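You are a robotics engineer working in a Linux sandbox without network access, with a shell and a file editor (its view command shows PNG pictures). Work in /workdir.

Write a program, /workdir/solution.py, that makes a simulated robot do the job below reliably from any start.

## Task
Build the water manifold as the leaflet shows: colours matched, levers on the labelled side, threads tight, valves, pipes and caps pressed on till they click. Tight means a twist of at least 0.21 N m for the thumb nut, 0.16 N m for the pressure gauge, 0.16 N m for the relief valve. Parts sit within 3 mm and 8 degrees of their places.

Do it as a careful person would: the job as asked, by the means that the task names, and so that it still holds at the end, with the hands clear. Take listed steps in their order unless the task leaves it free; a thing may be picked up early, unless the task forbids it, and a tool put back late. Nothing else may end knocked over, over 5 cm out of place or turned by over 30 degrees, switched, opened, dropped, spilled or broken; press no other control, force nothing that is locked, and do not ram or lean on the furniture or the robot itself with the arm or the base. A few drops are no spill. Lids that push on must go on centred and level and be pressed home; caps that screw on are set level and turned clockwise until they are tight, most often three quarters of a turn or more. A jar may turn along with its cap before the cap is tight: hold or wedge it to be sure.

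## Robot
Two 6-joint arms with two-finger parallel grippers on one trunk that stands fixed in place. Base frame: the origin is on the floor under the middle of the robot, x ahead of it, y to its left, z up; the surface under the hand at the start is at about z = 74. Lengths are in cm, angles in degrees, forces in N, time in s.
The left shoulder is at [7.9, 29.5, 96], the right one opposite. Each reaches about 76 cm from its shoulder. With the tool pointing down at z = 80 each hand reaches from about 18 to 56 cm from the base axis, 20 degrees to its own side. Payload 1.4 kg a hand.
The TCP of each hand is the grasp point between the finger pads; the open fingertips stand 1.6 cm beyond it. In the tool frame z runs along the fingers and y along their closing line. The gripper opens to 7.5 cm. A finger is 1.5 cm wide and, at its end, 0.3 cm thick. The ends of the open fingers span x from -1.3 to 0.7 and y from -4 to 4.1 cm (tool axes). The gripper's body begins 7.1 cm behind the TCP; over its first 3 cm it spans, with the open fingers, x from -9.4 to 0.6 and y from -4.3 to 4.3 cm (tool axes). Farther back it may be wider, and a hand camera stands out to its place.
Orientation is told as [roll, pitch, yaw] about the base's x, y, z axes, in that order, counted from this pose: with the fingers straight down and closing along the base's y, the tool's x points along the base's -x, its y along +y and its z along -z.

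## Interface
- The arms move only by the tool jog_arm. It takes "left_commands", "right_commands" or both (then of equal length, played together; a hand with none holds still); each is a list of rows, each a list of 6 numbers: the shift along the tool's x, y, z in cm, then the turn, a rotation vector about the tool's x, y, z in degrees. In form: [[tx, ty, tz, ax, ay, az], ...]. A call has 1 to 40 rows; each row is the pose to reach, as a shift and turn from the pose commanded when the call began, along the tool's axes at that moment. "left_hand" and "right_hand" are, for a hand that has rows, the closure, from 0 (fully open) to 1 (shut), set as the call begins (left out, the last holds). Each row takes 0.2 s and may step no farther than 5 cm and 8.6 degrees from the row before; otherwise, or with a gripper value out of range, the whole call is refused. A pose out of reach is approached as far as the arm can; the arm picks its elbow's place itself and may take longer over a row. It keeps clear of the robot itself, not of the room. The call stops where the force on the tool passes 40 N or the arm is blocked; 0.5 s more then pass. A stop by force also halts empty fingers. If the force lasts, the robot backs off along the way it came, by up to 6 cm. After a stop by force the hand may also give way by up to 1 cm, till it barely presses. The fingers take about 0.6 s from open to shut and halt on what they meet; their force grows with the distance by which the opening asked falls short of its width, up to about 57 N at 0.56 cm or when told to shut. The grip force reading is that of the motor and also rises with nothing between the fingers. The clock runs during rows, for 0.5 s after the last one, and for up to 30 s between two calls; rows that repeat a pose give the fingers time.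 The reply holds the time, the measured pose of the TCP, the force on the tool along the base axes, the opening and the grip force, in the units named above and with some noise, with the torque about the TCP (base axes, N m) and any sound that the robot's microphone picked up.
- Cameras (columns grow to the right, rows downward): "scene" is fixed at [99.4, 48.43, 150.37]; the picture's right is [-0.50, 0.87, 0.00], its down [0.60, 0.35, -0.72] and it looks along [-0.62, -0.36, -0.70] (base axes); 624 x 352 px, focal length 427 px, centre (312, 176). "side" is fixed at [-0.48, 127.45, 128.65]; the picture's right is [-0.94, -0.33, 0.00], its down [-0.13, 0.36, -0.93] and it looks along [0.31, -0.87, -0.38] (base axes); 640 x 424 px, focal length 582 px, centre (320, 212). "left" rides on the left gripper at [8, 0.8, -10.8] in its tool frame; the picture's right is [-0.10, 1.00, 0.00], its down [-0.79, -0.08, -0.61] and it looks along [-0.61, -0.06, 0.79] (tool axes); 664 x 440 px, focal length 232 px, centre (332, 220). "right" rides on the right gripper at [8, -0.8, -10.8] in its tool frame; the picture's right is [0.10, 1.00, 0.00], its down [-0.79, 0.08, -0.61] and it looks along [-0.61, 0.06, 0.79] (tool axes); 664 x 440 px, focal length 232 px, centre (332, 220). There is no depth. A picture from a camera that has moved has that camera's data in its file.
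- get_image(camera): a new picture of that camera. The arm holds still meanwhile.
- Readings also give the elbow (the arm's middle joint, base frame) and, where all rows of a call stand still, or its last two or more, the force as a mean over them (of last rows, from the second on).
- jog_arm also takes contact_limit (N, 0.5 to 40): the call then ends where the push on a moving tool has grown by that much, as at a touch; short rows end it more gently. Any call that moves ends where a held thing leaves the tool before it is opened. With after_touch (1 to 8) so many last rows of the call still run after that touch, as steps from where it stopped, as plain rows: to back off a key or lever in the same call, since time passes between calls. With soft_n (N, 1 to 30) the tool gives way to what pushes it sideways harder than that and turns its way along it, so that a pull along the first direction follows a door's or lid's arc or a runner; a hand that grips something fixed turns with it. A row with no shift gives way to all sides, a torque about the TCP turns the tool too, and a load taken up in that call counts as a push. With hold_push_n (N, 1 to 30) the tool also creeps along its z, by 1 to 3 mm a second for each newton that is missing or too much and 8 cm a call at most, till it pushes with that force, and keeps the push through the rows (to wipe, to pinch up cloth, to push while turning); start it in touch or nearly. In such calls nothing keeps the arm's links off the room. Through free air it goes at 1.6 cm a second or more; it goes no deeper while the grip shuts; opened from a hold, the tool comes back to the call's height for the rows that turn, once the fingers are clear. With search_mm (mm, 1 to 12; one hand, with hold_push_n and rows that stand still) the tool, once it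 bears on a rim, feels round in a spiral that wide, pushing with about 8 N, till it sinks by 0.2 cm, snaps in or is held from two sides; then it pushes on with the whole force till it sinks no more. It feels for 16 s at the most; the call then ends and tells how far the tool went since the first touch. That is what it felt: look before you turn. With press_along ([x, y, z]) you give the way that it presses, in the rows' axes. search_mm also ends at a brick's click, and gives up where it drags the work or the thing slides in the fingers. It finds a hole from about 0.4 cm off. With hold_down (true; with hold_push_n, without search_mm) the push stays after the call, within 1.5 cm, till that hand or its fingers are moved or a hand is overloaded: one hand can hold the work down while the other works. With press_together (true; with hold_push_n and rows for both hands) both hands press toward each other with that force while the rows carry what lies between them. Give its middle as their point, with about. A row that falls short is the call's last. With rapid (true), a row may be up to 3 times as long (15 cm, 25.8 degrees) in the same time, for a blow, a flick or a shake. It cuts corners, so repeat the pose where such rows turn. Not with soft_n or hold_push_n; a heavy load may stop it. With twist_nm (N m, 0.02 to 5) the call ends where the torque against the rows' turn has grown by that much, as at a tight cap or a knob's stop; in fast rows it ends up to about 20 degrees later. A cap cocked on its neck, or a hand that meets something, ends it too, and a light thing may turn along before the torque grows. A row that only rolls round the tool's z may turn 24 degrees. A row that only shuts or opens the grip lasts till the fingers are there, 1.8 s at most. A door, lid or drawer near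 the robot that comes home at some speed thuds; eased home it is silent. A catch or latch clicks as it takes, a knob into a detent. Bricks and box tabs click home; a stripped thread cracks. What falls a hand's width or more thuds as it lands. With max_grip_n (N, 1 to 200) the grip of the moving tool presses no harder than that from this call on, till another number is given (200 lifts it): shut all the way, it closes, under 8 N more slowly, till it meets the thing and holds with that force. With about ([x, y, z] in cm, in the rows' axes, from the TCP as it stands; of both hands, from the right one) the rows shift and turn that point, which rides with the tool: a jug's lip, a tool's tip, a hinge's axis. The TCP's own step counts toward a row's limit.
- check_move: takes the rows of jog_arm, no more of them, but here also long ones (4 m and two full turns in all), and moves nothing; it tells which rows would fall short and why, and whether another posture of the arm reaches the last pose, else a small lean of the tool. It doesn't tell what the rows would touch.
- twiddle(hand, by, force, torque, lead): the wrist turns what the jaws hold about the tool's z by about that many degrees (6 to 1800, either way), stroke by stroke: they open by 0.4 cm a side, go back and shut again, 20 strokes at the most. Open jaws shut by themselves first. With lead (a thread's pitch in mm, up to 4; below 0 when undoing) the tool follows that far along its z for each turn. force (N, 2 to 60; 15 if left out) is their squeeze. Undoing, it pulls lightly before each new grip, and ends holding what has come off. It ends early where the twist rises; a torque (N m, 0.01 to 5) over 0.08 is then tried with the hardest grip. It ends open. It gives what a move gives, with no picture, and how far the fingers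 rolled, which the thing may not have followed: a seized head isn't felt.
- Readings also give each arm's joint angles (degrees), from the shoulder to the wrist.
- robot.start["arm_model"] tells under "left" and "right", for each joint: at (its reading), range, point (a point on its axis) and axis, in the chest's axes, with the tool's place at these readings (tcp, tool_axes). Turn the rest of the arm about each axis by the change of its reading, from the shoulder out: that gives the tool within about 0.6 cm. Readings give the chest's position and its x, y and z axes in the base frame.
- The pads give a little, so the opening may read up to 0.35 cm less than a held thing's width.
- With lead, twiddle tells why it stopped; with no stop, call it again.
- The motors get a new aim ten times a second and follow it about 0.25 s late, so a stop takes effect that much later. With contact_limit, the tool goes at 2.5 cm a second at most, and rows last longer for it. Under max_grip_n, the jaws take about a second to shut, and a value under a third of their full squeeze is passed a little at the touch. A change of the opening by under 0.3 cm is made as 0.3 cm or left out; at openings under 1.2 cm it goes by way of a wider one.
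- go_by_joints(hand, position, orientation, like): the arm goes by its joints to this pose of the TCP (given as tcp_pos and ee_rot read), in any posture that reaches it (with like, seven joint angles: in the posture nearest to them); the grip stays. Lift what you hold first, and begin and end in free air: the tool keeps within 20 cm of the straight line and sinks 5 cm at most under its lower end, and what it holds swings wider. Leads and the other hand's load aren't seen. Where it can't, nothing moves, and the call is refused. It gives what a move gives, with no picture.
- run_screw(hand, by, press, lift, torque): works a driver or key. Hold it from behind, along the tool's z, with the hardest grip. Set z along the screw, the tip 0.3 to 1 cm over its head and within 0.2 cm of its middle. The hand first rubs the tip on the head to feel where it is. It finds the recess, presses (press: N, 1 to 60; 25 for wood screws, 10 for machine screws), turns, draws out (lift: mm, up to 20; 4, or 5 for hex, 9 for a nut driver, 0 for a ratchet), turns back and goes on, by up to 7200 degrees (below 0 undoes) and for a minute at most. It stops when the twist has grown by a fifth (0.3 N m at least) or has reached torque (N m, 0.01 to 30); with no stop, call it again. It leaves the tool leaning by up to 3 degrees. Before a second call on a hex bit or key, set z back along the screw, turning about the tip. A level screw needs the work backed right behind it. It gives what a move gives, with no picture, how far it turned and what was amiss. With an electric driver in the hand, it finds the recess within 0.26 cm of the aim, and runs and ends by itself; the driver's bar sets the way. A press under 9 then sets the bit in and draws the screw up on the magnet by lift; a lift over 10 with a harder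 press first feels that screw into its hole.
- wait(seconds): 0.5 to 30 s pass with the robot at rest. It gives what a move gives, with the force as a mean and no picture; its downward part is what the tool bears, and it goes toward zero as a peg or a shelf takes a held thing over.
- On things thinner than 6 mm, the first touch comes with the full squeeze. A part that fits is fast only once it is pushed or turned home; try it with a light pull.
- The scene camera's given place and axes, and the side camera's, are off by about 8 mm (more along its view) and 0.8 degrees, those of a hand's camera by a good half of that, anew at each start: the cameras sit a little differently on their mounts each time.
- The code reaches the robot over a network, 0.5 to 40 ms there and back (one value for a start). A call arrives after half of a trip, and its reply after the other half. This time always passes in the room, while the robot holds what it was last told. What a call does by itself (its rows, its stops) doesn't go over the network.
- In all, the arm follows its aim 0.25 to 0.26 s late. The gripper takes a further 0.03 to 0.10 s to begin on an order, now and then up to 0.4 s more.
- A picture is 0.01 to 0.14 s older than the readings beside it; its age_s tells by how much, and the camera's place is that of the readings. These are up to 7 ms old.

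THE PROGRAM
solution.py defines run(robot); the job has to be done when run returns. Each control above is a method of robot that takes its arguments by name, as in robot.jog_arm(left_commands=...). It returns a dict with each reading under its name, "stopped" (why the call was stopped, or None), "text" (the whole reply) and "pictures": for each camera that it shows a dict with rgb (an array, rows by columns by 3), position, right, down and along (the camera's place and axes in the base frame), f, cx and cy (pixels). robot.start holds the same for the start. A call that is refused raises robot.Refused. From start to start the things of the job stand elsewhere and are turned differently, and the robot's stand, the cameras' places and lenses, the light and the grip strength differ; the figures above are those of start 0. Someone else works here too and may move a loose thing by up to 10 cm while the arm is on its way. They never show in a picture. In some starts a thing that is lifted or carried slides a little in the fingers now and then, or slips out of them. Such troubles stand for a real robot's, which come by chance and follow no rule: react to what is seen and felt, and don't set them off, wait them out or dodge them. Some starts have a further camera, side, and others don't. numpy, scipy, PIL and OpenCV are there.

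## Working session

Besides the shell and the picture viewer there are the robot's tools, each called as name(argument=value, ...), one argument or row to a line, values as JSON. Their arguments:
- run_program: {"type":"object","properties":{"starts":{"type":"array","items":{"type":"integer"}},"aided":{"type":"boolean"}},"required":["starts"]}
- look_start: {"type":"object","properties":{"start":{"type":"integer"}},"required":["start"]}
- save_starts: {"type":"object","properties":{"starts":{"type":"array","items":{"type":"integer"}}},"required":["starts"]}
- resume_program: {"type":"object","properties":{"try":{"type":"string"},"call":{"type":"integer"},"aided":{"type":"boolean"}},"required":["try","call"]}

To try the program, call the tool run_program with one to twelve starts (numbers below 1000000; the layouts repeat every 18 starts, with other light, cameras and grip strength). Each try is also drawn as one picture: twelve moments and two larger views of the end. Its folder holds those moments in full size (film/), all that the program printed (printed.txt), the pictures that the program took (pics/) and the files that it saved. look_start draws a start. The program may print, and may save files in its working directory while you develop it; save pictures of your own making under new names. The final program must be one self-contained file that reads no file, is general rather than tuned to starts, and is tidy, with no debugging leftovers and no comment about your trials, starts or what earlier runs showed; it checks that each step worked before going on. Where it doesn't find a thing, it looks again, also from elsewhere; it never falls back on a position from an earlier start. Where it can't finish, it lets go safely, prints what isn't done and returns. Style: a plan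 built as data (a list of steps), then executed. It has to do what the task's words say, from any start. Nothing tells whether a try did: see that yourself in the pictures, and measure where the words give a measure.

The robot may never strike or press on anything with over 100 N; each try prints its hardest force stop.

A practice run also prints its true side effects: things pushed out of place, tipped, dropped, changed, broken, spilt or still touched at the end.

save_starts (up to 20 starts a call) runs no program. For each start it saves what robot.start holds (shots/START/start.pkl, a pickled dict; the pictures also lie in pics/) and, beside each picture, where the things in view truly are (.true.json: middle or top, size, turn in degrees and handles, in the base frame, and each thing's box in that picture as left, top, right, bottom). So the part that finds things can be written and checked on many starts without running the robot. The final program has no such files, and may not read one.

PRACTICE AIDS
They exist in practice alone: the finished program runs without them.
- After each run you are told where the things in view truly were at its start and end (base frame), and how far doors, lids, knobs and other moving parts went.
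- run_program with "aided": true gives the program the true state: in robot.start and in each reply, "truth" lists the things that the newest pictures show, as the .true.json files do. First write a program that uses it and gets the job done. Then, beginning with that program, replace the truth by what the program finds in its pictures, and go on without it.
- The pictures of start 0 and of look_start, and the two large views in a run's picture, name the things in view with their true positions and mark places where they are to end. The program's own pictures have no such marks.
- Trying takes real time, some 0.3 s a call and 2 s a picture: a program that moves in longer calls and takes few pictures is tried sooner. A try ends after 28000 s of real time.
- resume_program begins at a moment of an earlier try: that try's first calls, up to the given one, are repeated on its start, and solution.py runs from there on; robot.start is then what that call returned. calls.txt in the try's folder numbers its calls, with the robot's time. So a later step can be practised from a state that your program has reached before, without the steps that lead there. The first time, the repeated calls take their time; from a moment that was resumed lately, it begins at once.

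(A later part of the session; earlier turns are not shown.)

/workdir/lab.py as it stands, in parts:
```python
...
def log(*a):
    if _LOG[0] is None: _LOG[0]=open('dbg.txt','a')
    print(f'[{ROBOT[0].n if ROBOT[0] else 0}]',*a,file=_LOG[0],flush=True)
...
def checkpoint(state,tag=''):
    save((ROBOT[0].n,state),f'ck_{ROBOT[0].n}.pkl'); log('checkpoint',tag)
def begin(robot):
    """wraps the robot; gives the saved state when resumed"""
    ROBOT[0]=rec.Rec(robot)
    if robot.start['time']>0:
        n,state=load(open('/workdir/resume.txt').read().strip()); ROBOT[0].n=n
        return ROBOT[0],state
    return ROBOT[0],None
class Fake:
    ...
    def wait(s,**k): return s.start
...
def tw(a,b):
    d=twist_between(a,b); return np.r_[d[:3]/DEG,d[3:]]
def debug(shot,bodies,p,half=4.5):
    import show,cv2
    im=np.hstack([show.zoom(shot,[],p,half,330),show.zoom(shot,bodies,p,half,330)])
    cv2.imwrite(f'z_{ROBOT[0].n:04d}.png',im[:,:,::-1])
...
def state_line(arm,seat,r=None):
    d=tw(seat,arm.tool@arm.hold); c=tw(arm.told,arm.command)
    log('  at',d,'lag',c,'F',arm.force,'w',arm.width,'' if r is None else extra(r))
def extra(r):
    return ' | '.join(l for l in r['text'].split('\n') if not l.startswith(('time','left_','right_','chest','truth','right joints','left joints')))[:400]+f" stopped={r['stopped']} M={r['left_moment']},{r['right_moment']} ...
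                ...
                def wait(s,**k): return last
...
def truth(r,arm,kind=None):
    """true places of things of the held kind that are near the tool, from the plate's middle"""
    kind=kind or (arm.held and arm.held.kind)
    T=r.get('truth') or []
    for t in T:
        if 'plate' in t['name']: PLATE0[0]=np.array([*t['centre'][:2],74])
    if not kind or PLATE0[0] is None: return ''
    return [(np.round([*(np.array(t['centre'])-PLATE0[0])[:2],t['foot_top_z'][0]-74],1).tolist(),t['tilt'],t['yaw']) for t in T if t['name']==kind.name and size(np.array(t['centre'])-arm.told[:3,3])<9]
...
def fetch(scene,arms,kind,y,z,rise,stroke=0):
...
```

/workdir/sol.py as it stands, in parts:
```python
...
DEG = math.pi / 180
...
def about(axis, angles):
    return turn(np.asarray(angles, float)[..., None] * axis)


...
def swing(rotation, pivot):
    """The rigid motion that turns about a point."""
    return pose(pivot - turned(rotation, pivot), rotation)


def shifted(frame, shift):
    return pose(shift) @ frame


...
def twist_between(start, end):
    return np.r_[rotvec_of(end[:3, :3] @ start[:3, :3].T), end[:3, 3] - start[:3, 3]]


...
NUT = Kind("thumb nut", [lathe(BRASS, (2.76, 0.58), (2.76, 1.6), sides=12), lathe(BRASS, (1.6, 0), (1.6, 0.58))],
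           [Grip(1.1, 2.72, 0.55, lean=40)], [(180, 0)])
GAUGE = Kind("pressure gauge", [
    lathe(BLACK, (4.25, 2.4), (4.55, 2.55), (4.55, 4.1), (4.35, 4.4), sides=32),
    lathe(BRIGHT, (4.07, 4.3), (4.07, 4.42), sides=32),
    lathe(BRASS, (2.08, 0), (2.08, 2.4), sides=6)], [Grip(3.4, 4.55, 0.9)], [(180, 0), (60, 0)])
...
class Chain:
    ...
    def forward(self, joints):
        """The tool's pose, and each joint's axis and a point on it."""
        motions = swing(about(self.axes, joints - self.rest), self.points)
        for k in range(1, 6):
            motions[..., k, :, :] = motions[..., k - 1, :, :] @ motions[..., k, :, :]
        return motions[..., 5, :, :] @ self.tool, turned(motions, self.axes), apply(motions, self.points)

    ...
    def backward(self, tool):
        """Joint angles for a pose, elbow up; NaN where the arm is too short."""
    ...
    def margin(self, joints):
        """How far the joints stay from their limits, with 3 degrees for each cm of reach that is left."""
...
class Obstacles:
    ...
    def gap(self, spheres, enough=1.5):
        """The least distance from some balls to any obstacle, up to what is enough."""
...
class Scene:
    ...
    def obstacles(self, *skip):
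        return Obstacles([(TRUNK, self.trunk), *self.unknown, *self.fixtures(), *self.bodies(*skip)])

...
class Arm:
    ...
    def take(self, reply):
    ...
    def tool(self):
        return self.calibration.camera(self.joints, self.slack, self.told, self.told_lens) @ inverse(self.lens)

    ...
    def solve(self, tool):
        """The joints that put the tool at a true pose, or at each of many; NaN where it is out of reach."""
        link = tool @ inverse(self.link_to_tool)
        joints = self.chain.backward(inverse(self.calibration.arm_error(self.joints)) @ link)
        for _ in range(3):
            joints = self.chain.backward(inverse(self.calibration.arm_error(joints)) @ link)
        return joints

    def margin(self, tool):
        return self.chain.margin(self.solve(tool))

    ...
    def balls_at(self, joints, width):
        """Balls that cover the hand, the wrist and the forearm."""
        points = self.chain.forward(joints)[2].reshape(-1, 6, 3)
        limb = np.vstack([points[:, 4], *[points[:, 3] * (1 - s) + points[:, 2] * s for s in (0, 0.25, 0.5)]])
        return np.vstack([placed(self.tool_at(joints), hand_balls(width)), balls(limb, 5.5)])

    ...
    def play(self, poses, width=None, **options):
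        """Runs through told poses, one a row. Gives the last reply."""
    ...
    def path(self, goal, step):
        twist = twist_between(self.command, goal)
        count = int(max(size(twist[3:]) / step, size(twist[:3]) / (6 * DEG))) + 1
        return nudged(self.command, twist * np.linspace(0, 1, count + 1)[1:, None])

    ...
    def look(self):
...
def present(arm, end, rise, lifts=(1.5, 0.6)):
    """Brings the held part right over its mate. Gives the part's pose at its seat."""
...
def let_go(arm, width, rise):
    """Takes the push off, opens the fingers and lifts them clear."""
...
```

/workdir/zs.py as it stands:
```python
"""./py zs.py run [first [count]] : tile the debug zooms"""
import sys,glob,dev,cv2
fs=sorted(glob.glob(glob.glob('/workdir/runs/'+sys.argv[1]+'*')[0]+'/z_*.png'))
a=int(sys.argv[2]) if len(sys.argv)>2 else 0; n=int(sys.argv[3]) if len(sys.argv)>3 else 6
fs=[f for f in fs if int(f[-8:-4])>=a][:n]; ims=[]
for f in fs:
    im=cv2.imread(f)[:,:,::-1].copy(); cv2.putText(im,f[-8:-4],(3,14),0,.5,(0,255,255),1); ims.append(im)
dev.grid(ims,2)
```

```bash
cd /workdir; cut -c1-220 runs/018_start0/dbg.txt | grep -v '^left\|^right\|^chest' | sed 's/,\[[^]]*\]$//' | head -120
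```

```text
[299]   at [ -0.58   0.11 -89.28  -0.05  -0.13   0.76] lag [-0.3   0.09 -0.57 -0.02  0.19  0.1 ] F [-12.2   1.9  -0.5] w 2.52  stopped=None M=[0.13, -0.34, 0.08]
[299]     [([0.0, 15.2, 4.2], 0, 174.0)]
[303]   at [-0.43 -0.19  0.09 -0.01 -0.04  0.76] lag [-0.08 -0.43 -0.01  0.04 -0.02  0.17] F [ 2.3  0.5 -0.4] w 2.52  stopped=None M=[-0.05, 0.0, -0.02]
[303] shut  [([0.0, 15.2, 4.2], 0, 174.0)]
[304]   at [ -0.14  -0.2  -88.96   0.14  -0.08   0.8 ] lag [-0.36  0.59 -0.9  -0.2   0.15  0.03] F [-0.1 -1.2 -0.1] w 2.52  stopped=None M=[0.26, 0.16, 0.1]
[304]     [([0.0, 15.2, 4.2], 0, 85.0)]
[308]   at [-0.59 -0.04 -0.28  0.   -0.17  0.79] lag [ 0.07 -0.58  0.24  0.    0.02  0.11] F [2.4 0.5 0.8] w 2.52  stopped=None M=[-0.06, 0.04, -0.02]
[308] shut  [([0.0, 15.2, 4.2], 0, 84.0)]
[309]   at [ -0.15   0.04 -88.71   0.12   0.03   0.76] lag [-0.51  0.44 -1.15 -0.19  0.05  0.04] F [-9.4 -0.3 -0.6] w 2.52  stopped=None M=[0.3, 0.06, 0.11]
[309]     [([0.0, 15.2, 4.1], 0, -5.0)]
[313]   at [-0.44 -0.19 -0.27  0.   -0.07  0.8 ] lag [-0.08 -0.43  0.29  0.01 -0.04  0.07] F [1.3 0.3 0.1] w 2.52  stopped=None M=[-0.05, 0.03, -0.01]
[313] shut  [([0.0, 15.2, 4.1], 0, -5.0)]
[314]   at [ -0.19  -0.06 -88.78   0.17   0.02   0.78] lag [-0.42  0.47 -1.07 -0.24  0.06 -0.01] F [-6.2  1.   0.6] w 2.52  stopped=None M=[0.27, 0.13, 0.1]
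[314]     [([0.0, 15.2, 4.1], 0, -95.0)]
[318]   at [-0.62 -0.26 -0.25  0.01 -0.09  0.59] lag [ 0.11 -0.37  0.19 -0.01 -0.08  0.25] F [ 1.  -0.3  0.9] w 2.52  stopped=None M=[0.02, 0.08, -0.02]
[318] shut  [([0.0, 15.2, 4.1], 0, -96.0)]
[319]   at [ -0.49   0.07 -89.08   0.14  -0.07   0.59] lag [-0.33  0.18 -0.77 -0.21  0.14  0.15] F [-11.4   0.9  -0.8] w 2.52  stopped=None M=[0.24, -0.06, 0.1]
[319]     [([0.0, 15.2, 4.1], 0, 174.0)]
[323]   at [-0.88 -0.16 -0.3  -0.01 -0.09  0.62] lag [ 0.36 -0.5   0.24  0.01 -0.09  0.2 ] F [ 2.   1.  -0.5] w 2.52  stopped=None M=[-0.1, 0.08, -0.02]
[323] shut  [([0.0, 15.2, 4.1], 0, 174.0)]
[324]   at [ -0.23  -0.4  -88.71   0.18  -0.03   0.6 ] lag [-0.18  0.65 -1.15 -0.24  0.1   0.11] F [-12.1   0.7  -0.5] w 2.52  stopped=None M=[0.23, -0.25, 0.09]
[324]     [([0.0, 15.2, 4.1], 0, 85.0)]
[328]   at [-0.62 -0.26  0.06 -0.   -0.08  0.51] lag [ 0.11 -0.37 -0.11  0.01 -0.08  0.27] F [ 0.4  0.5 -0.1] w 2.52  stopped=None M=[-0.08, 0.09, -0.04]
[328] shut  [([0.0, 15.2, 4.1], 0, 85.0)]
[329]   at [ -0.03  -0.49 -88.91   0.25  -0.03   0.54] lag [-0.23  0.84 -0.95 -0.3   0.11  0.14] F [ 3.7 -2.5  0.4] w 2.52  stopped=None M=[0.35, 0.25, 0.03]
[329]     [([0.0, 15.2, 4.0], 0, -5.0)]
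[333]   at [-0.54 -0.24 -0.13  0.05  0.12  0.53] lag [ 0.02 -0.4   0.29 -0.01 -0.13  0.23] F [ 1.5 -0.2 -1. ] w 2.52  stopped=None M=[-0.09, 0.06, -0.04]
[333] shut  [([0.0, 15.2, 4.0], 0, -6.0)]
[334]   at [ -0.18  -0.3  -88.63   0.29   0.04   0.49] lag [-0.27  0.62 -1.23 -0.35  0.04  0.16] F [-11.2   0.2   0.3] w 2.52  stopped=None M=[0.24, -0.09, 0.11]
[334]     [([0.0, 15.2, 4.0], 0, -95.0)]
[338]   at [-0.53 -0.24 -0.35  0.   -0.01  0.54] lag [ 0.02 -0.4   0.29  0.   -0.16  0.19] F [ 1.5 -0.3 -0.3] w 2.48  stopped=None M=[0.04, 0.01, 0.0]
[338] shut  [([0.0, 15.2, 4.0], 0, -97.0)]
[339]   at [ -0.23  -0.39 -88.41   0.29   0.01   0.56] lag [-0.18  0.65 -1.45 -0.35  0.07  0.06] F [-5.4  0.6 -1. ] w 2.5  stopped=None M=[0.34, 0.29, 0.09]
[339]     [([0.0, 15.2, 4.0], 0, 174.0)]
[343]   at [-0.53  0.07 -0.23 -0.   -0.06  0.45] lag [ 0.01 -0.7   0.16  0.   -0.11  0.25] F [ 2.1 -0.1 -0.3] w 2.52  stopped=None M=[-0.08, 0.04, 0.02]
[343] shut  [([0.0, 15.2, 4.0], 0, 174.0)]
[344]   at [ -0.15   0.03 -88.91   0.26  -0.01   0.44] lag [-0.51  0.44 -0.95 -0.32  0.1   0.15] F [-10.7   0.9  -0.2] w 2.52  stopped=None M=[0.14, -0.12, 0.02]
[344]     [([0.0, 15.2, 3.9], 0, 85.0)]
[348]   at [-0.5  -0.32 -0.23 -0.04 -0.03  0.45] lag [-0.01 -0.3   0.16  0.04 -0.14  0.21] F [0.4 0.3 0.3] w 2.52  stopped=None M=[-0.06, 0.04, -0.02]
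[348] shut  [([0.0, 15.2, 3.9], 0, 84.0)]
[349]   at [ -0.23  -0.4  -88.71   0.27  -0.04   0.47] lag [-0.18  0.65 -1.15 -0.33  0.12  0.09] F [ 1.5 -1.6 -1.4] w 2.52  stopped=None M=[0.3, 0.3, 0.07]
[349]     [([0.0, 15.2, 3.9], 0, -5.0)]
[353]   at [-0.78 -0.12 -0.25 -0.01 -0.05  0.43] lag [ 0.27 -0.52  0.24  0.02 -0.09  0.21] F [ 0.8  0.1 -0.4] w 2.52  stopped=None M=[-0.08, 0.03, -0.02]
[353] shut  [([0.1, 15.2, 3.9], 0, -5.0)]
[354]   at [  0.17  -0.57 -88.61   0.28   0.01   0.43] lag [-0.3   1.03 -1.25 -0.33  0.07  0.1 ] F [-3.6 -0.2 -0.2] w 2.52  stopped=None M=[0.3, 0.21, 0.11]
[354]     [([0.1, 15.2, 3.9], 0, -95.0)]
[358]   at [-0.78 -0.43 -0.23 -0.03 -0.03  0.3 ] lag [ 0.28 -0.22  0.17  0.04 -0.15  0.31] F [-0.7  0.3  0.1] w 2.48  stopped=None M=[-0.06, -0.04, -0.06]
[358] shut  [([0.0, 15.2, 3.9], 0, -97.0)]
[359]   at [  0.37  -0.65 -88.12   0.3    0.02   0.31] lag [-0.36  1.22 -1.75 -0.35  0.06  0.19] F [-3.6 -0.3 -0.3] w 2.5  stopped=None M=[0.34, 0.36, 0.11]
[359]     [([0.0, 15.2, 3.8], 0, 174.0)]
[363]   at [-0.46 -0.1  -0.13  0.01 -0.15  0.37] lag [-0.05 -0.52  0.11  0.    0.02  0.2 ] F [ 2.1  0.7 -0.2] w 2.52  stopped=None M=[-0.09, -0.01, -0.03]
[363] shut  [([0.1, 15.2, 3.8], 0, 174.0)]
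[364]   at [ -0.39   0.02 -88.98   0.15   0.     0.37] lag [-0.36  0.28 -0.87 -0.22  0.07  0.1 ] F [-8.2  0.1 -0.4] w 2.52  stopped=None M=[0.23, 0.01, 0.1]
[364]     [([0.1, 15.2, 3.8], 0, 84.0)]
[368]   at [-0.53 -0.24 -0.25 -0.01 -0.02  0.26] lag [ 0.02 -0.4   0.19  0.01 -0.15  0.29] F [0.9 0.  0.2] w 2.52  stopped=None M=[-0.08, -0.03, -0.03]
[368] shut  [([0.1, 15.2, 3.8], 0, 84.0)]
[369]   at [ -0.19  -0.3  -88.43   0.28   0.09   0.27] lag [-0.27  0.62 -1.43 -0.34 -0.01  0.17] F [-11.1   0.7   0.3] w 2.52  stopped=None M=[0.43, -0.12, 0.07]
[369]     [([0.1, 15.2, 3.8], 0, -5.0)]
[373]   at [-0.46 -0.41 -0.   -0.    0.01  0.2 ] lag [-0.04 -0.21 -0.06  0.01 -0.17  0.31] F [3.5 0.5 0. ] w 2.5  stopped=None M=[0.05, 0.18, 0.0]
[373] shut  [([0.0, 15.2, 3.8], 0, -6.0)]
[374]   at [ -0.08  -0.35 -88.73   0.29   0.02   0.2 ] lag [-0.3   0.72 -1.13 -0.35  0.06  0.21] F [-5.6 -0.5 -0.5] w 2.5  stopped=None M=[0.26, 0.24, 0.11]
[374]     [([0.0, 15.2, 3.7], 0, -95.0)]
[378]   at [-0.53 -0.23 -0.25 -0.   -0.16  0.25] lag [ 0.02 -0.4   0.19  0.01 -0.    0.23] F [ 1.4 -0.9  0. ] w 2.52  stopped=None M=[0.01, -0.04, 0.04]
[378] shut  [([0.0, 15.2, 3.7], 0, -96.0)]
[379]   at [ -0.49   0.06 -89.08   0.09  -0.05   0.24] lag [-0.33  0.18 -0.77 -0.16  0.12  0.14] F [-8.1  1.1  0.4] w 2.52  stopped=None M=[0.2, -0.05, 0.04]
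[379]     [([0.0, 15.2, 3.7], 0, 175.0)]
[383]   at [-0.62 -0.26  0.03  0.06 -0.03  0.16] lag [ 0.11 -0.37  0.09 -0.02 -0.01  0.3 ] F [2.3 0.3 0. ] w 2.52  stopped=None M=[-0.06, 0.14, 0.01]
[383] shut  [([0.1, 15.2, 3.7], 0, 174.0)]
[384]   at [ -0.39   0.02 -89.28   0.15  -0.13   0.14] lag [-0.36  0.28 -0.57 -0.21  0.21  0.21] F [-11.4   1.8  -0.9] w 2.52  stopped=None M=[0.12, -0.2, 0.09]
[384]     [([0.1, 15.2, 3.7], 0, 85.0)]
[388]   at [-0.69 -0.09 -0.13  0.03 -0.05  0.07] lag [ 0.17 -0.55  0.14 -0.01 -0.07  0.36] F [ 2.1  0.7 -0.1] w 2.52  stopped=None M=[-0.05, 0.08, -0.03]
[388] shut  [([0.1, 15.2, 3.7], 0, 84.0)]
[389]   at [  0.2   -0.24 -88.69   0.23   0.03   0.08] lag [-0.54  0.85 -1.18 -0.29  0.06  0.24] F [-5.1  0.5  0.4] w 2.52  stopped=None M=[0.28, 0.24, 0.1]
[389]     [([0.1, 15.2, 3.6], 0, -5.0)]
[393]   at [-0.57 -0.14  0.04  0.04  0.08  0.07] lag [ 0.05 -0.49  0.11 -0.   -0.09  0.33] F [ 2.1  0.3 -0.3] w 2.52  stopped=None M=[-0.02, 0.05, -0.01]
[393] shut  [([0.0, 15.2, 3.6], 0, -5.0)]
[394]   at [ -0.04  -0.25 -88.76   0.28   0.01   0.05] lag [-0.39  0.69 -1.1  -0.35  0.07  0.24] F [-12.2   2.7   0.4] w 2.52  stopped=None M=[0.29, -0.12, 0.13]
[394]     [([0.1, 15.2, 3.6], 0, -94.0)]
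[398]   at [-0.56 -0.14 -0.13  0.07 -0.02  0.03] lag [ 0.05 -0.49  0.21 -0.04 -0.04  0.34] F [ 1.4  0.9 -0.7] w 2.5  stopped=None M=[-0.06, 0.02, -0.03]
[398] shut  [([0.1, 15.2, 3.6], 0, -98.0)]
[399]   at [ -0.04  -0.25 -88.66   0.2   -0.02   0.  ] lag [-0.39  0.69 -1.2  -0.27  0.1   0.26] F [-5.5 -0.1 -0.5] w 2.52  stopped=None M=[0.27, 0.37, 0.08]
[399]     [([0.1, 15.2, 3.6], 0, 174.0)]
[403]   at [-0.56 -0.14 -0.18  0.02 -0.02  0.1 ] lag [ 0.05 -0.49  0.11 -0.02 -0.15  0.24] F [2.6 0.1 0.5] w 2.52  stopped=None M=[0.03, 0.18, -0.08]
[403] shut  [([0.1, 15.2, 3.6], 0, 174.0)]
[404]   at [ -0.23  -0.17 -89.36   0.24  -0.03   0.08] lag [-0.33  0.5  -0.5  -0.31  0.11  0.15] F [-11.8   1.8   0.1] w 2.52  stopped=None M=[0.27, -0.24, 0.07]
[404]     [([0.1, 15.2, 3.6], 0, 84.0)]
[408]   at [-0.75 -0.21 -0.28  0.03 -0.07  0.07] lag [ 0.24 -0.43  0.22 -0.02 -0.1   0.24] F [2.6 0.6 0.1] w 2.52  stopped=None M=[-0.04, 0.25, -0.09]
[408] shut  [([0.0, 15.2, 3.6], 0, 84.0)]
[409]   at [ -0.14  -0.21 -88.86   0.23  -0.03   0.04] lag [-0.36  0.59 -1.   -0.3   0.11  0.16] F [-5.7 -0.1  0.2] w 2.52  stopped=None M=[0.22, 0.24, 0.09]
[409]     [([0.0, 15.2, 3.5], 0, -5.0)]
[413]   at [-0.69 -0.39 -0.14  0.04 -0.    0.03] lag [ 0.18 -0.24  0.16 -0.01 -0.11  0.25] F [ 1.9  1.3 -0.3] w 2.52  stopped=None M=[-0.09, -0.03, -0.02]
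[413] shut  [([0.0, 15.2, 3.5], 0, -5.0)]
[414]   at [ -0.39  -0.2  -88.33   0.28  -0.03   0.02] lag [-0.21  0.43 -1.53 -0.35  0.11  0.15] F [-9.1  0.4 -0.6] w 2.52  stopped=None M=[0.24, -0.19, 0.21]
[414]     [([0.0, 15.2, 3.5], 0, -94.0)]
[418]   at [-0.5  -0.32 -0.13 -0.02 -0.04 -0.07] lag [-0.01 -0.3   0.06  0.03 -0.13  0.32] F [0.6 0.2 0.9] w 2.52  stopped=None M=[-0.02, -0.03, 0.0]
[418] shut  [([0.1, 15.2, 3.5], 0, -94.0)]
[419]   at [ -0.01  -0.25 -13.4    0.11   0.11  -0.06] lag [0. 0. 0. 0. 0. 0.] F [ 3.3  0.  -0.2] w 2.52 stopped in row 3 (left hand): the torque grew by the amount asked; the commanded pose is now the measured one stopp
[419]     [([0.1, 15.2, 3.5], 0, -110.0)]
[419] time: 581.0
stopped in row 3 (left hand): the torque grew by the amount asked; the commanded pose is now the measured one
[419] checkpoint 
```

```bash
cd /workdir; echo /workdir/runs/018_start0/ck_419.pkl > resume.txt
cat > solution.py <<'E'
import sys; sys.path.insert(0,'/workdir')
from lab import *
def run(robot):
    robot,state=begin(robot)
    try:
        scene,arms,c,seat,T0,dz=state; arm=c.arm; centre=seat[:3,3]
        def rows(a,b,z):
            n=int(abs(a-b)/7.6)+1
            g=np.array([shifted(swing(about(Z,x*DEG),centre)@T0,Z*z) for x in np.linspace(a,b,n+1)[1:]])
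            return list(arm.chain.forward(arm.solve(g))[0])
        a=-13
        for k in range(24):
            r=arm.play(rows(a,a-3,dz+.1)); a-=3
            r=arm.take(robot.wait(seconds=.5)) if 0 else r
            log(a,(arm.joints-arm.chain.backward(arm.command))/DEG,tw(seat,arm.tool@arm.hold),r['left_moment'],arm.force,arm.width,truth(r,arm),extra(r)[:-75])
        log(r['text'])
    except Exception: log(traceback.format_exc())
E

```

```text
(no output)
```

resume_program(
  try="018_start0",
  call=419,
  aided=true,
)

```text
start 0: the program ran to its end; ended at 598 s after 24 calls; force stops 0; side effects: mf nut1 is still touched; picture: runs/019_start0/film.png
truly, at the start (base frame, cm): mounting plate middle [45.5, 4.0, 76.7], turned -90.0 degrees; manifold bar middle [28.7, 3.0, 76.1], turned -82.0 degrees; spacer sleeve middle [34.3, 53.0, 75.1], turned -124.0 degrees; spacer sleeve middle [39.8, 52.7, 75.1], turned 149.0 degrees; thumb nut middle [31.5, 46.4, 75.2], turned -84.0 degrees; thumb nut middle [29.4, 37.6, 75.2], turned 178.0 degrees; blue lever valve middle [56.5, 39.4, 75.0], turned -8.0 degrees; blue pipe middle [48.5, -25.7, 77.8], turned -90.0 degrees; test cap middle [41.0, -20.1, 75.5], turned -90.0 degrees; red lever valve middle [42.7, 43.4, 75.4], turned 85.0 degrees; red pipe middle [45.1, -47.8, 74.9], turned -139.0 degrees; test cap middle [41.0, -25.7, 75.5], turned -90.0 degrees; white lever valve middle [47.5, 28.1, 76.9], turned -90.0 degrees; white pipe middle [48.5, -20.1, 77.8], turned -90.0 degrees; test cap middle [41.0, -31.3, 75.5], turned -90.0 degrees; green lever valve middle [44.7, 38.4, 75.4], turned -9.0 degrees
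truly, at the end (base frame, cm): mounting plate middle [45.5, 4.0, 76.7], turned -90.0 degrees; manifold bar middle [44.3, 4.0, 79.2], turned -90.0 degrees; spacer sleeve middle [45.5, -11.3, 76.0], turned 149.0 degrees; spacer sleeve middle [45.6, 19.1, 76.0], turned 88.0 degrees; thumb nut middle [31.5, 46.4, 75.2], turned -84.0 degrees; thumb nut middle [45.6, 19.2, 78.3], turned -130.0 degrees; blue lever valve middle [56.5, 39.4, 75.0], turned -8.0 degrees; blue pipe middle [48.5, -25.7, 77.8], turned -90.0 degrees; test cap middle [41.0, -20.1, 75.5], turned -90.0 degrees; red lever valve middle [42.7, 43.4, 75.4], turned 85.0 degrees; red pipe middle [45.1, -47.8, 74.9], turned -139.0 degrees; test cap middle [41.0, -25.7, 75.5], turned -90.0 degrees; white lever valve middle [47.5, 28.1, 76.9], turned -90.0 degrees; white pipe middle [48.5, -20.1, 77.8], turned -90.0 degrees; test cap middle [41.0, -31.3, 75.5], turned -90.0 degrees; green lever valve middle [44.7, 38.4, 75.4], turned -9.0 degrees
```

```bash
cd /workdir; cut -c1-260 runs/019_start0/dbg.txt
```

```text
[420] -16 [-0.23 -0.07  0.66 -0.69  0.43  2.14] [ -0.27  -0.03 -13.77   0.04   0.12  -0.11] [-0.08, -0.24, 0.33] [-5.   0.3 -0.2] 2.52 [([0.1, 15.2, 3.5], 0, -110.0)] 
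[421] -19 [-0.14 -0.24  0.9  -0.86  0.51  2.94] [ -0.21   0.12 -16.03   0.05   0.12  -0.1 ] [-0.05, -0.07, 0.44] [-5.5 -0.6  0.1] 2.52 [([0.1, 15.2, 3.5], 0, -112.0)] 
[422] -22 [-0.36 -0.28  1.04 -0.95  0.38  3.59] [ -0.37   0.31 -18.25   0.08   0.18  -0.1 ] [0.07, -0.26, 0.69] [-8.1 -1.8  0.5] 2.52 [([0.1, 15.2, 3.5], 0, -114.0)] 
[423] -25 [-0.27 -0.25  1.07 -0.89  0.06  3.84] [ -0.7    0.47 -20.97   0.04   0.1   -0.09] [0.1, 0.12, 0.5] [-2.9 -0.2  0.2] 2.52 [([0.1, 15.2, 3.5], 0, -116.0)] 
[424] -28 [-0.28 -0.47  1.44 -1.13  0.03  4.63] [ -0.72   0.61 -23.13   0.04   0.12  -0.08] [0.06, 0.24, 0.49] [-2.4 -1.1 -0.5] 2.52 [([0.1, 15.2, 3.5], 0, -118.0)] 
[425] -31 [-0.42 -0.43  1.45 -1.14 -0.18  4.97] [ -0.93   0.71 -25.7    0.06   0.11  -0.07] [0.24, 0.41, 0.56] [-1.7 -1.5  0.4] 2.52 [([0.1, 15.2, 3.5], 0, -121.0)] 
[426] -34 [-0.48 -0.01  0.82 -0.38 -0.31  4.87] [ -1.17   1.2  -28.66   0.03   0.14  -0.09] [-0.03, -0.34, 0.86] [-8.4 -0.8  0.5] 2.52 [([0.1, 15.2, 3.5], 0, -123.0)] 
[427] -37 [-0.63 -0.22  1.24 -0.77 -0.65  5.54] [ -1.44   1.13 -30.84   0.06   0.12  -0.06] [0.25, 0.21, 0.63] [ 1.1 -0.7 -0.4] 2.52 [([0.1, 15.2, 3.5], 0, -125.0)] 
[428] -40 [-0.7  -0.63  1.98 -1.46 -0.74  6.43] [ -1.41   1.   -32.9    0.08   0.11  -0.05] [0.23, 0.41, 0.78] [-1.2 -1.   0.5] 2.52 [([0.1, 15.2, 3.5], 0, -127.0)] 
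[429] -43 [-0.76 -0.31  1.42 -0.93 -0.65  5.81] [ -1.37   1.14 -36.43   0.08   0.18  -0.07] [0.22, 0.23, 0.81] [-3.5 -1.4 -0.5] 2.56 [([0.1, 15.2, 3.5], 0, -128.0)] 
[430] -46 [-0.9  -0.11  1.09 -0.71 -0.81  5.46] [ -1.53   1.08 -39.6    0.12   0.21  -0.06] [0.21, 0.35, 0.62] [-3.1 -0.5 -0.4] 2.6 [([0.1, 15.2, 3.5], 0, -128.0)] 
[431] -49 [-0.93 -0.14  1.1  -0.86 -0.74  5.09] [ -1.39   0.84 -42.93   0.16   0.25  -0.07] [0.2, 0.38, 0.61] [-3.1 -0.2  0. ] 2.64 [([0.1, 15.2, 3.5], 0, -128.0)] 
[432] -52 [-0.84 -0.32  1.29 -1.16 -0.42  5.05] [ -0.95   0.68 -46.09   0.2    0.27  -0.08] [-0.05, -0.03, 0.77] [-7.1  0.8  0.5] 2.64 [([0.1, 15.2, 3.5], 0, -129.0)] 
[433] -55 [-0.83 -0.45  1.27 -1.27 -0.21  4.94] [ -0.61   0.51 -49.24   0.28   0.32  -0.03] [0.08, 0.26, 0.66] [-5.1 -0.7  0.1] 2.68 [([0.1, 15.2, 3.5], 0, -129.0)] 
[434] -58 [-0.87 -0.32  1.03 -1.24 -0.23  4.52] [ -0.58   0.34 -52.6    0.34   0.34  -0.05] [0.07, 0.4, 0.38] [-2.1  1.2  1.3] 2.68 [([0.1, 15.2, 3.5], 0, -129.0)] 
[435] -61 [-0.75 -0.27  0.85 -1.3   0.03  3.9 ] [ -0.25   0.13 -56.35   0.39   0.35  -0.07] [0.16, 0.16, 0.5] [-7.3  0.6 -0.1] 2.68 [([0.1, 15.2, 3.5], 0, -129.0)] 
[436] -64 [-0.65 -0.64  1.3  -1.73  0.03  3.87] [ -0.05  -0.17 -59.49   0.4    0.27  -0.01] [0.18, 0.38, 0.35] [-1.7  0.   0.2] 2.68 [([0.1, 15.2, 3.5], 0, -129.0)] 
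[437] -67 [-0.58 -0.92  1.75 -2.18 -0.07  3.4 ] [  0.02  -0.58 -62.99   0.38   0.21  -0.  ] [0.24, 0.36, 0.28] [-1.3  0.1 -0.4] 2.66 [([0.1, 15.2, 3.5], 0, -129.0)] 
[438] -70 [-0.35 -0.38  0.81 -1.4   0.14  2.48] [  0.    -0.36 -67.14   0.35   0.15  -0.03] [0.22, 0.29, 0.19] [-3.5 -0.6  0.8] 2.62 [([0.1, 15.2, 3.5], 0, -129.0)] 
[439] -73 [-0.26 -0.1   0.32 -0.99  0.12  1.94] [ -0.15  -0.3  -70.75   0.31   0.11  -0.03] [0.22, 0.21, 0.08] [-5.7 -0.3 -0.2] 2.58 [([0.1, 15.2, 3.5], 0, -129.0)] 
[440] -76 [-0.1  -0.03  0.17 -0.87  0.21  1.6 ] [ -0.09  -0.28 -74.25   0.28   0.05  -0.03] [0.21, 0.3, -0.01] [-4.   0.2  0.4] 2.52 [([0.1, 15.2, 3.5], 0, -129.0)] 
[441] -79 [-0.31  0.02  0.2  -0.81 -0.22  2.63] [ -0.45  -0.1  -75.97   0.28  -0.    -0.03] [0.19, 0.13, 0.23] [-3.9 -0.3  0.8] 2.5 [([0.1, 15.2, 3.5], 0, -129.0)] 
[442] -82 [-0.5  -0.25  0.71 -1.16 -0.37  3.91] [ -0.37   0.07 -77.51   0.3    0.01  -0.02] [0.14, 0.13, 0.49] [-3.5  0.7 -0.5] 2.48 [([0.1, 15.2, 3.5], 0, -129.0)] 
[443] -85 [-0.76 -0.13  0.61 -0.94 -0.74  5.36] [ -0.65   0.48 -78.77   0.3   -0.01  -0.02] [0.23, 0.14, 0.63] [-4.2  0.9  0.1] 2.48 [([0.1, 15.2, 3.5], 0, -130.0)] 
[443] time: 598.3
left_tcp_pos: [45.8, 19.16, 79.32]
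left_ee_rot: [1.4, 14.8, 28.2]
left_ft_force: [-4.2, 0.9, 0.1]
left_moment: [0.23, 0.14, 0.63]
left_width: 2.48
left_gripper_force: 57.2
left_joint angles: [8.6, 62.2, 0.0, 57.2, 73.3, 82.3, 35.8]
left_elbow: [31.1, 26.21, 108.31]
right_tcp_pos: [27.93, -42.45, 98.18]
right_ee_rot: [-0.3, -1.6, -21.3]
right_ft_force: [0.0, 0.2, -0.2]
right_moment: [0.02, 0.04, 0.0]
right_width: 7.5
right_gripper_force: 0.0
right_joint angles: [-28.3, 3.6, 0.0, 100.3, 74.5, 90.1, -7.0]
right_elbow: [9.2, -31.71, 122.31]
left joints allow a turn about the tool's z of: [150.0, -80.0]
chest position: [-0.0, 0.01, 96.0]
chest axes: [[1.0, 0.0, 0.0], [0.0, 1.0, 0.0], [0.0, 0.0, 1.0]]
```

```bash
cd /workdir
cat > solution.py <<'E'
import sys; sys.path.insert(0,'/workdir')
from lab import *
def run(robot):
    robot,state=begin(robot)
    try:
        scene,arms,c,seat,T0,dz=state; arm=c.arm
        p=arm.held; p.frame,p.fitted=c.end,True
        let_go(arm,3.6,5); checkpoint((scene,arms))
        p,c=fetch(scene,arms,GAUGE,11.28,5.8,1.2,4); arm=c.arm
        seat=present(arm,c.end,1.2); checkpoint((scene,arms,c,seat))
        base=arm.told[2,3]-arm.command[2,3]; log('base lag',base)
        for k in range(7):
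            miss=twist_between(arm.tool@arm.hold,seat)
            r=arm.play([shifted(arm.command,[*np.clip(miss[3:5],-.2,.2),-.3])]); state_line(arm,seat,r); log('   ',truth(r,arm))
        checkpoint((scene,arms,c,seat))
        sh=arm.look(); debug(sh,[(GAUGE.solids,arm.tool@arm.hold)],seat[:3,3])
    except Exception: log(traceback.format_exc())
E

```

```text
(no output)
```

resume_program(
  try="018_start0",
  call=419,
  aided=true,
)

```text
start 0: the program ran to its end; ended at 626 s after 46 calls; force stops 0; side effects: mf gauge is still touched; picture: runs/020_start0/film.png
truly, at the start (base frame, cm): mounting plate middle [45.5, 4.0, 76.7], turned -90.0 degrees; manifold bar middle [28.7, 3.0, 76.1], turned -82.0 degrees; spacer sleeve middle [34.3, 53.0, 75.1], turned -124.0 degrees; spacer sleeve middle [39.8, 52.7, 75.1], turned 149.0 degrees; thumb nut middle [31.5, 46.4, 75.2], turned -84.0 degrees; thumb nut middle [29.4, 37.6, 75.2], turned 178.0 degrees; blue lever valve middle [56.5, 39.4, 75.0], turned -8.0 degrees; blue pipe middle [48.5, -25.7, 77.8], turned -90.0 degrees; test cap middle [41.0, -20.1, 75.5], turned -90.0 degrees; red lever valve middle [42.7, 43.4, 75.4], turned 85.0 degrees; red pipe middle [45.1, -47.8, 74.9], turned -139.0 degrees; test cap middle [41.0, -25.7, 75.5], turned -90.0 degrees; white lever valve middle [47.5, 28.1, 76.9], turned -90.0 degrees; white pipe middle [48.5, -20.1, 77.8], turned -90.0 degrees; test cap middle [41.0, -31.3, 75.5], turned -90.0 degrees; green lever valve middle [44.7, 38.4, 75.4], turned -9.0 degrees
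truly, at the end (base frame, cm): mounting plate middle [45.5, 4.0, 76.7], turned -90.0 degrees; manifold bar middle [44.3, 4.0, 79.2], turned -90.0 degrees; spacer sleeve middle [45.5, -11.3, 76.0], turned 149.0 degrees; spacer sleeve middle [45.6, 19.1, 76.0], turned 88.0 degrees; thumb nut middle [31.5, 46.4, 75.2], turned -84.0 degrees; thumb nut middle [45.6, 19.2, 78.3], turned -109.0 degrees; blue lever valve middle [56.5, 39.4, 75.0], turned -8.0 degrees; blue pipe middle [48.5, -25.7, 77.8], turned -90.0 degrees; test cap middle [41.0, -20.1, 75.5], turned -90.0 degrees; red lever valve middle [42.7, 43.4, 75.4], turned 85.0 degrees; red pipe middle [45.1, -47.8, 74.9], turned -139.0 degrees; test cap middle [41.0, -25.7, 75.5], turned -90.0 degrees; white lever valve middle [47.5, 28.1, 76.9], turned -90.0 degrees; white pipe middle [48.5, -20.1, 77.8], turned -90.0 degrees; test cap middle [41.0, -31.3, 75.5], turned -90.0 degrees; green lever valve middle [44.7, 38.4, 75.4], turned -9.0 degrees
```

```bash
cd /workdir; cut -c1-260 runs/020_start0/dbg.txt;  ./py zs.py 020 0 4
```

```text
[421]   open 3.6 [ 2.4  0.1 -0.1]
[422] checkpoint 
[422] pressure gauge left True 29.999999999999996
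[426] track True 0.6644510991188837 0.7015706806282722 [-0.07 -0.05 -0.    0.22  0.33 -0.3 ] 6.360981185525636
[432] track True 0.5958773875674446 0.39577836411609496 [-0.02  0.    0.   -0.11 -0.18  0.03]
[433] down [ 0.66  0.24 -0.22 -0.23  0.13 -1.2 ] [ 0.8 -0.3  0.8]
[441] settle False [-0.05  0.05  0.04 -0.02  0.12 -0.3 ]
[442] shut 4.48 4.55 [ 0.28 -0.25  0.39 -0.03  0.13 -0.27]
[445] held 106 0.6235294117647059 [-0.47  0.61  0.22  0.03  0.04  0.01] [-0.47  0.72  0.22  0.28  0.04  0.17] 4.48
[448] held 78 0.45614035087719296 [ 0.02  0.12 -0.07  0.13 -0.    0.15] 4.44
[448] mount 357 0.6241258741258742 [ 0.16 -1.    0.13 -0.07 -0.01  0.07] [0.01 0.01 0.01]
[453] settle True [-0.02  0.13  0.13 -0.03  0.05 -0.07]
[455] held 81 0.47368421052631576 [ 0.35  0.19  0.01 -0.01 -0.03  0.05] 4.44
[455] mount 358 0.6302816901408451 [ 0.11 -0.98 -0.01 -0.08 -0.07  0.06] [0.01 0.01 0.01]
[456] settle True [ 0.23 -0.03  0.21 -0.04 -0.02 -0.01]
[456] checkpoint 
[456] base lag -0.584652029629197
[457]   at [-0.22  0.03 -0.14 -0.01  0.01  1.66] lag [-0.15 -1.06 -0.51  0.22 -0.29  0.43] F [ 0.8 -0.5 -0.5] w 4.44  stopped=None M=[0.02, 0.03, 0.02],[0.0, -0.03, -0.01]
[457]     []
[458]   at [-0.35 -0.28 -0.25  0.1  -0.12  1.57] lag [-0.   -0.75 -0.4   0.15 -0.18  0.21] F [0.1 0.1 0.9] w 4.44  stopped=None M=[0.07, 0.11, -0.06],[-0.01, -0.05, 0.01]
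[458]     []
[459]   at [-0.28 -0.18 -0.2  -0.11 -0.02  1.32] lag [-0.08 -0.86 -0.46  0.24 -0.16  0.17] F [ 0.9 -0.2  0.3] w 4.44  stopped=None M=[-0.03, 0.01, -0.04],[0.02, -0.02, -0.04]
[459]     []
[460]   at [-0.41 -0.49 -0.31  0.01 -0.07  1.15] lag [ 0.07 -0.55 -0.45  0.24 -0.16  0.04] F [ 0.4 -0.7 -0.3] w 4.44  stopped=None M=[0.03, 0.05, 0.01],[-0.02, 0.02, 0.01]
[460]     []
[461]   at [-0.34 -0.39 -0.18  0.02 -0.06  0.87] lag [-0.01 -0.65 -0.6   0.2  -0.12  0.02] F [0.1 0.4 0.7] w 4.44  stopped=None M=[0.0, 0.03, 0.0],[-0.02, 0.01, -0.03]
[461]     []
[462]   at [-0.3  -0.79 -0.28  0.17  0.01  0.57] lag [-0.03 -0.25 -0.6   0.04 -0.18  0.02] F [0.3 0.  3.3] w 4.44  stopped=None M=[0.17, 0.34, 0.05],[-0.05, 0.01, -0.01]
[462]     []
[463]   at [-0.34 -1.09 -0.22  0.19  0.01  0.6 ] lag [ 0.03  0.05 -0.45 -0.07 -0.04 -0.31] F [ 4.7 -2.2  1.7] w 4.44  stopped=None M=[0.29, 0.46, 0.05],[0.0, 0.04, 0.04]
[463]     []
[463] checkpoint 
```

View /workdir/tmp/a.png

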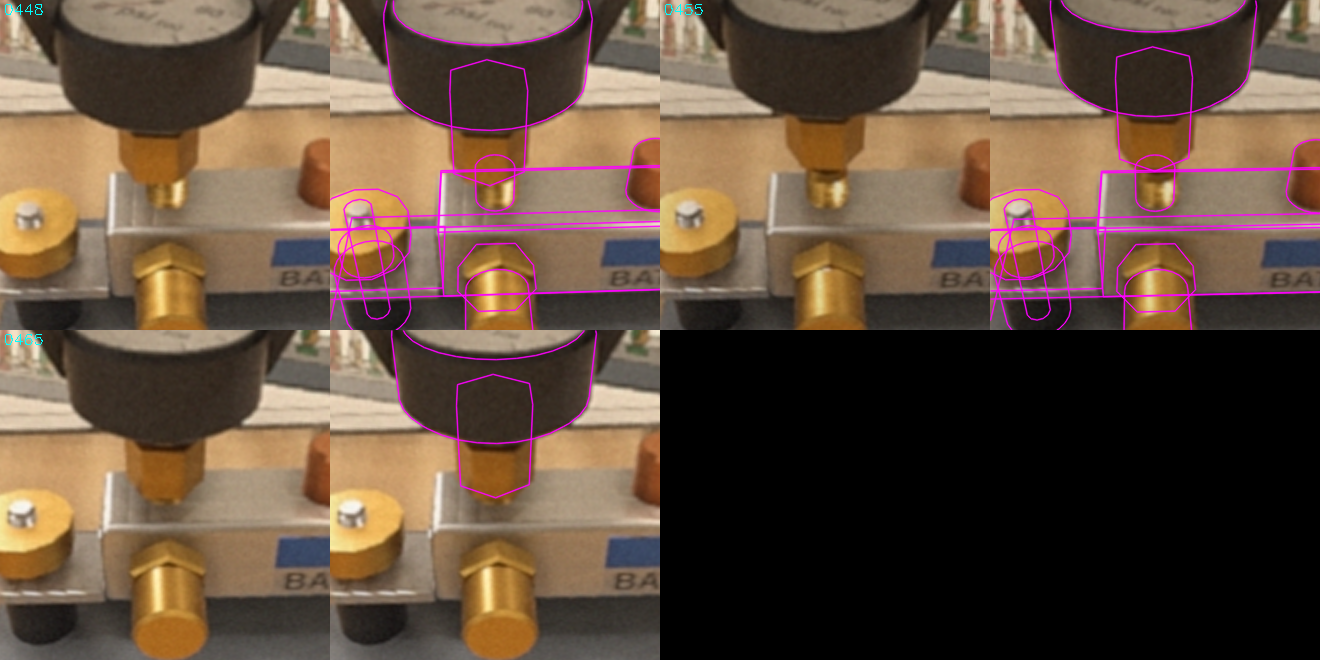

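```bash
cd /workdir; echo /workdir/runs/020_start0/ck_463.pkl > resume.txt
cat > solution.py <<'E'
import sys; sys.path.insert(0,'/workdir')
from lab import *
def run(robot):
    robot,state=begin(robot)
    try:
        scene,arms,c,seat=state; arm=c.arm; centre=seat[:3,3]
        T0=arm.tool; dz=0; ob=scene.obstacles(arm.held)
        log([(a,round(float(arm.margin(T:=swing(about(Z,a*DEG),centre)@arm.tool)/DEG)),round(float(ob.gap(arm.balls_at(arm.solve(T),5.4))),2) if arm.margin(T)>0 else None) for a in range(-180,181,15)])
        ok=[a for a in range(-120,121,5) if arm.margin(T:=swing(about(Z,a*DEG),centre)@arm.tool)>3*DEG and ob.gap(arm.balls_at(arm.solve(T),5.4))>.3]
        lo=hi=0
        while lo-5 in ok: lo-=5
        while hi+5 in ok: hi+=5
        log(lo,hi)
        def rows(a,b,z):
            n=int(abs(a-b)/7.6)+1
            g=np.array([shifted(swing(about(Z,x*DEG),centre)@T0,Z*z) for x in np.linspace(a,b,n+1)[1:]])
            return list(arm.chain.forward(arm.solve(g))[0])
        a=0; total=0
        for stroke in range(40):
            r=arm.play([arm.command]*2+rows(a,lo,dz),0.0,twist_nm=.25); total+=a-lo; log(total); state_line(arm,seat,r)
            if r['stopped']: break
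            dz-=.1*(a-lo)/360
            r=arm.play([arm.command]*2+rows(lo,hi,dz),5.4); a=hi
        checkpoint((scene,arms,c,seat,T0,dz))
        a=tw(T0,arm.tool)[2]
        sh=arm.look(); debug(sh,[(GAUGE.solids,arm.tool@arm.hold)],seat[:3,3])
        for k in range(20):
            if a-3<lo-5: break
            r=arm.play(rows(a,a-3,dz)); a-=3
            log(a,tw(T0,arm.tool),r['left_moment'],arm.force,arm.width,extra(r)[:-75])
        sh=arm.look(); debug(sh,[(GAUGE.solids,arm.tool@arm.hold)],seat[:3,3])
    except Exception: log(traceback.format_exc())
E

```

```text
(no output)
```

resume_program(
  try="020_start0",
  call=463,
  aided=true,
)

```text
start 0: the program ran to its end; ended at 1167 s after 103 calls; force stops 0; side effects: mf bar is still touched; picture: runs/021_start0/film.png
truly, at the start (base frame, cm): mounting plate middle [45.5, 4.0, 76.7], turned -90.0 degrees; manifold bar middle [28.7, 3.0, 76.1], turned -82.0 degrees; spacer sleeve middle [34.3, 53.0, 75.1], turned -124.0 degrees; spacer sleeve middle [39.8, 52.7, 75.1], turned 149.0 degrees; thumb nut middle [31.5, 46.4, 75.2], turned -84.0 degrees; thumb nut middle [29.4, 37.6, 75.2], turned 178.0 degrees; blue lever valve middle [56.5, 39.4, 75.0], turned -8.0 degrees; blue pipe middle [48.5, -25.7, 77.8], turned -90.0 degrees; test cap middle [41.0, -20.1, 75.5], turned -90.0 degrees; red lever valve middle [42.7, 43.4, 75.4], turned 85.0 degrees; red pipe middle [45.1, -47.8, 74.9], turned -139.0 degrees; test cap middle [41.0, -25.7, 75.5], turned -90.0 degrees; white lever valve middle [47.5, 28.1, 76.9], turned -90.0 degrees; white pipe middle [48.5, -20.1, 77.8], turned -90.0 degrees; test cap middle [41.0, -31.3, 75.5], turned -90.0 degrees; green lever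 valve middle [44.7, 38.4, 75.4], turned -9.0 degrees
truly, at the end (base frame, cm): mounting plate middle [45.5, 4.0, 76.7], turned -90.0 degrees; manifold bar middle [44.3, 4.0, 79.2], turned -90.0 degrees; spacer sleeve middle [45.5, -11.3, 76.0], turned 149.0 degrees; spacer sleeve middle [45.6, 19.1, 76.0], turned 88.0 degrees; thumb nut middle [31.5, 46.4, 75.2], turned -84.0 degrees; thumb nut middle [45.6, 19.2, 78.3], turned -108.0 degrees; blue lever valve middle [56.5, 39.4, 75.0], turned -8.0 degrees; blue pipe middle [48.5, -25.7, 77.8], turned -90.0 degrees; test cap middle [41.0, -20.1, 75.5], turned -90.0 degrees; red lever valve middle [42.7, 43.4, 75.4], turned 85.0 degrees; red pipe middle [45.1, -47.8, 74.9], turned -139.0 degrees; test cap middle [41.0, -25.7, 75.5], turned -90.0 degrees; white lever valve middle [47.5, 28.1, 76.9], turned -90.0 degrees; white pipe middle [48.5, -20.1, 77.8], turned -90.0 degrees; test cap middle [41.0, -31.3, 75.5], turned -90.0 degrees; green lever valve middle [44.7, 38.4, 75.4], turned -9.0 degrees
```

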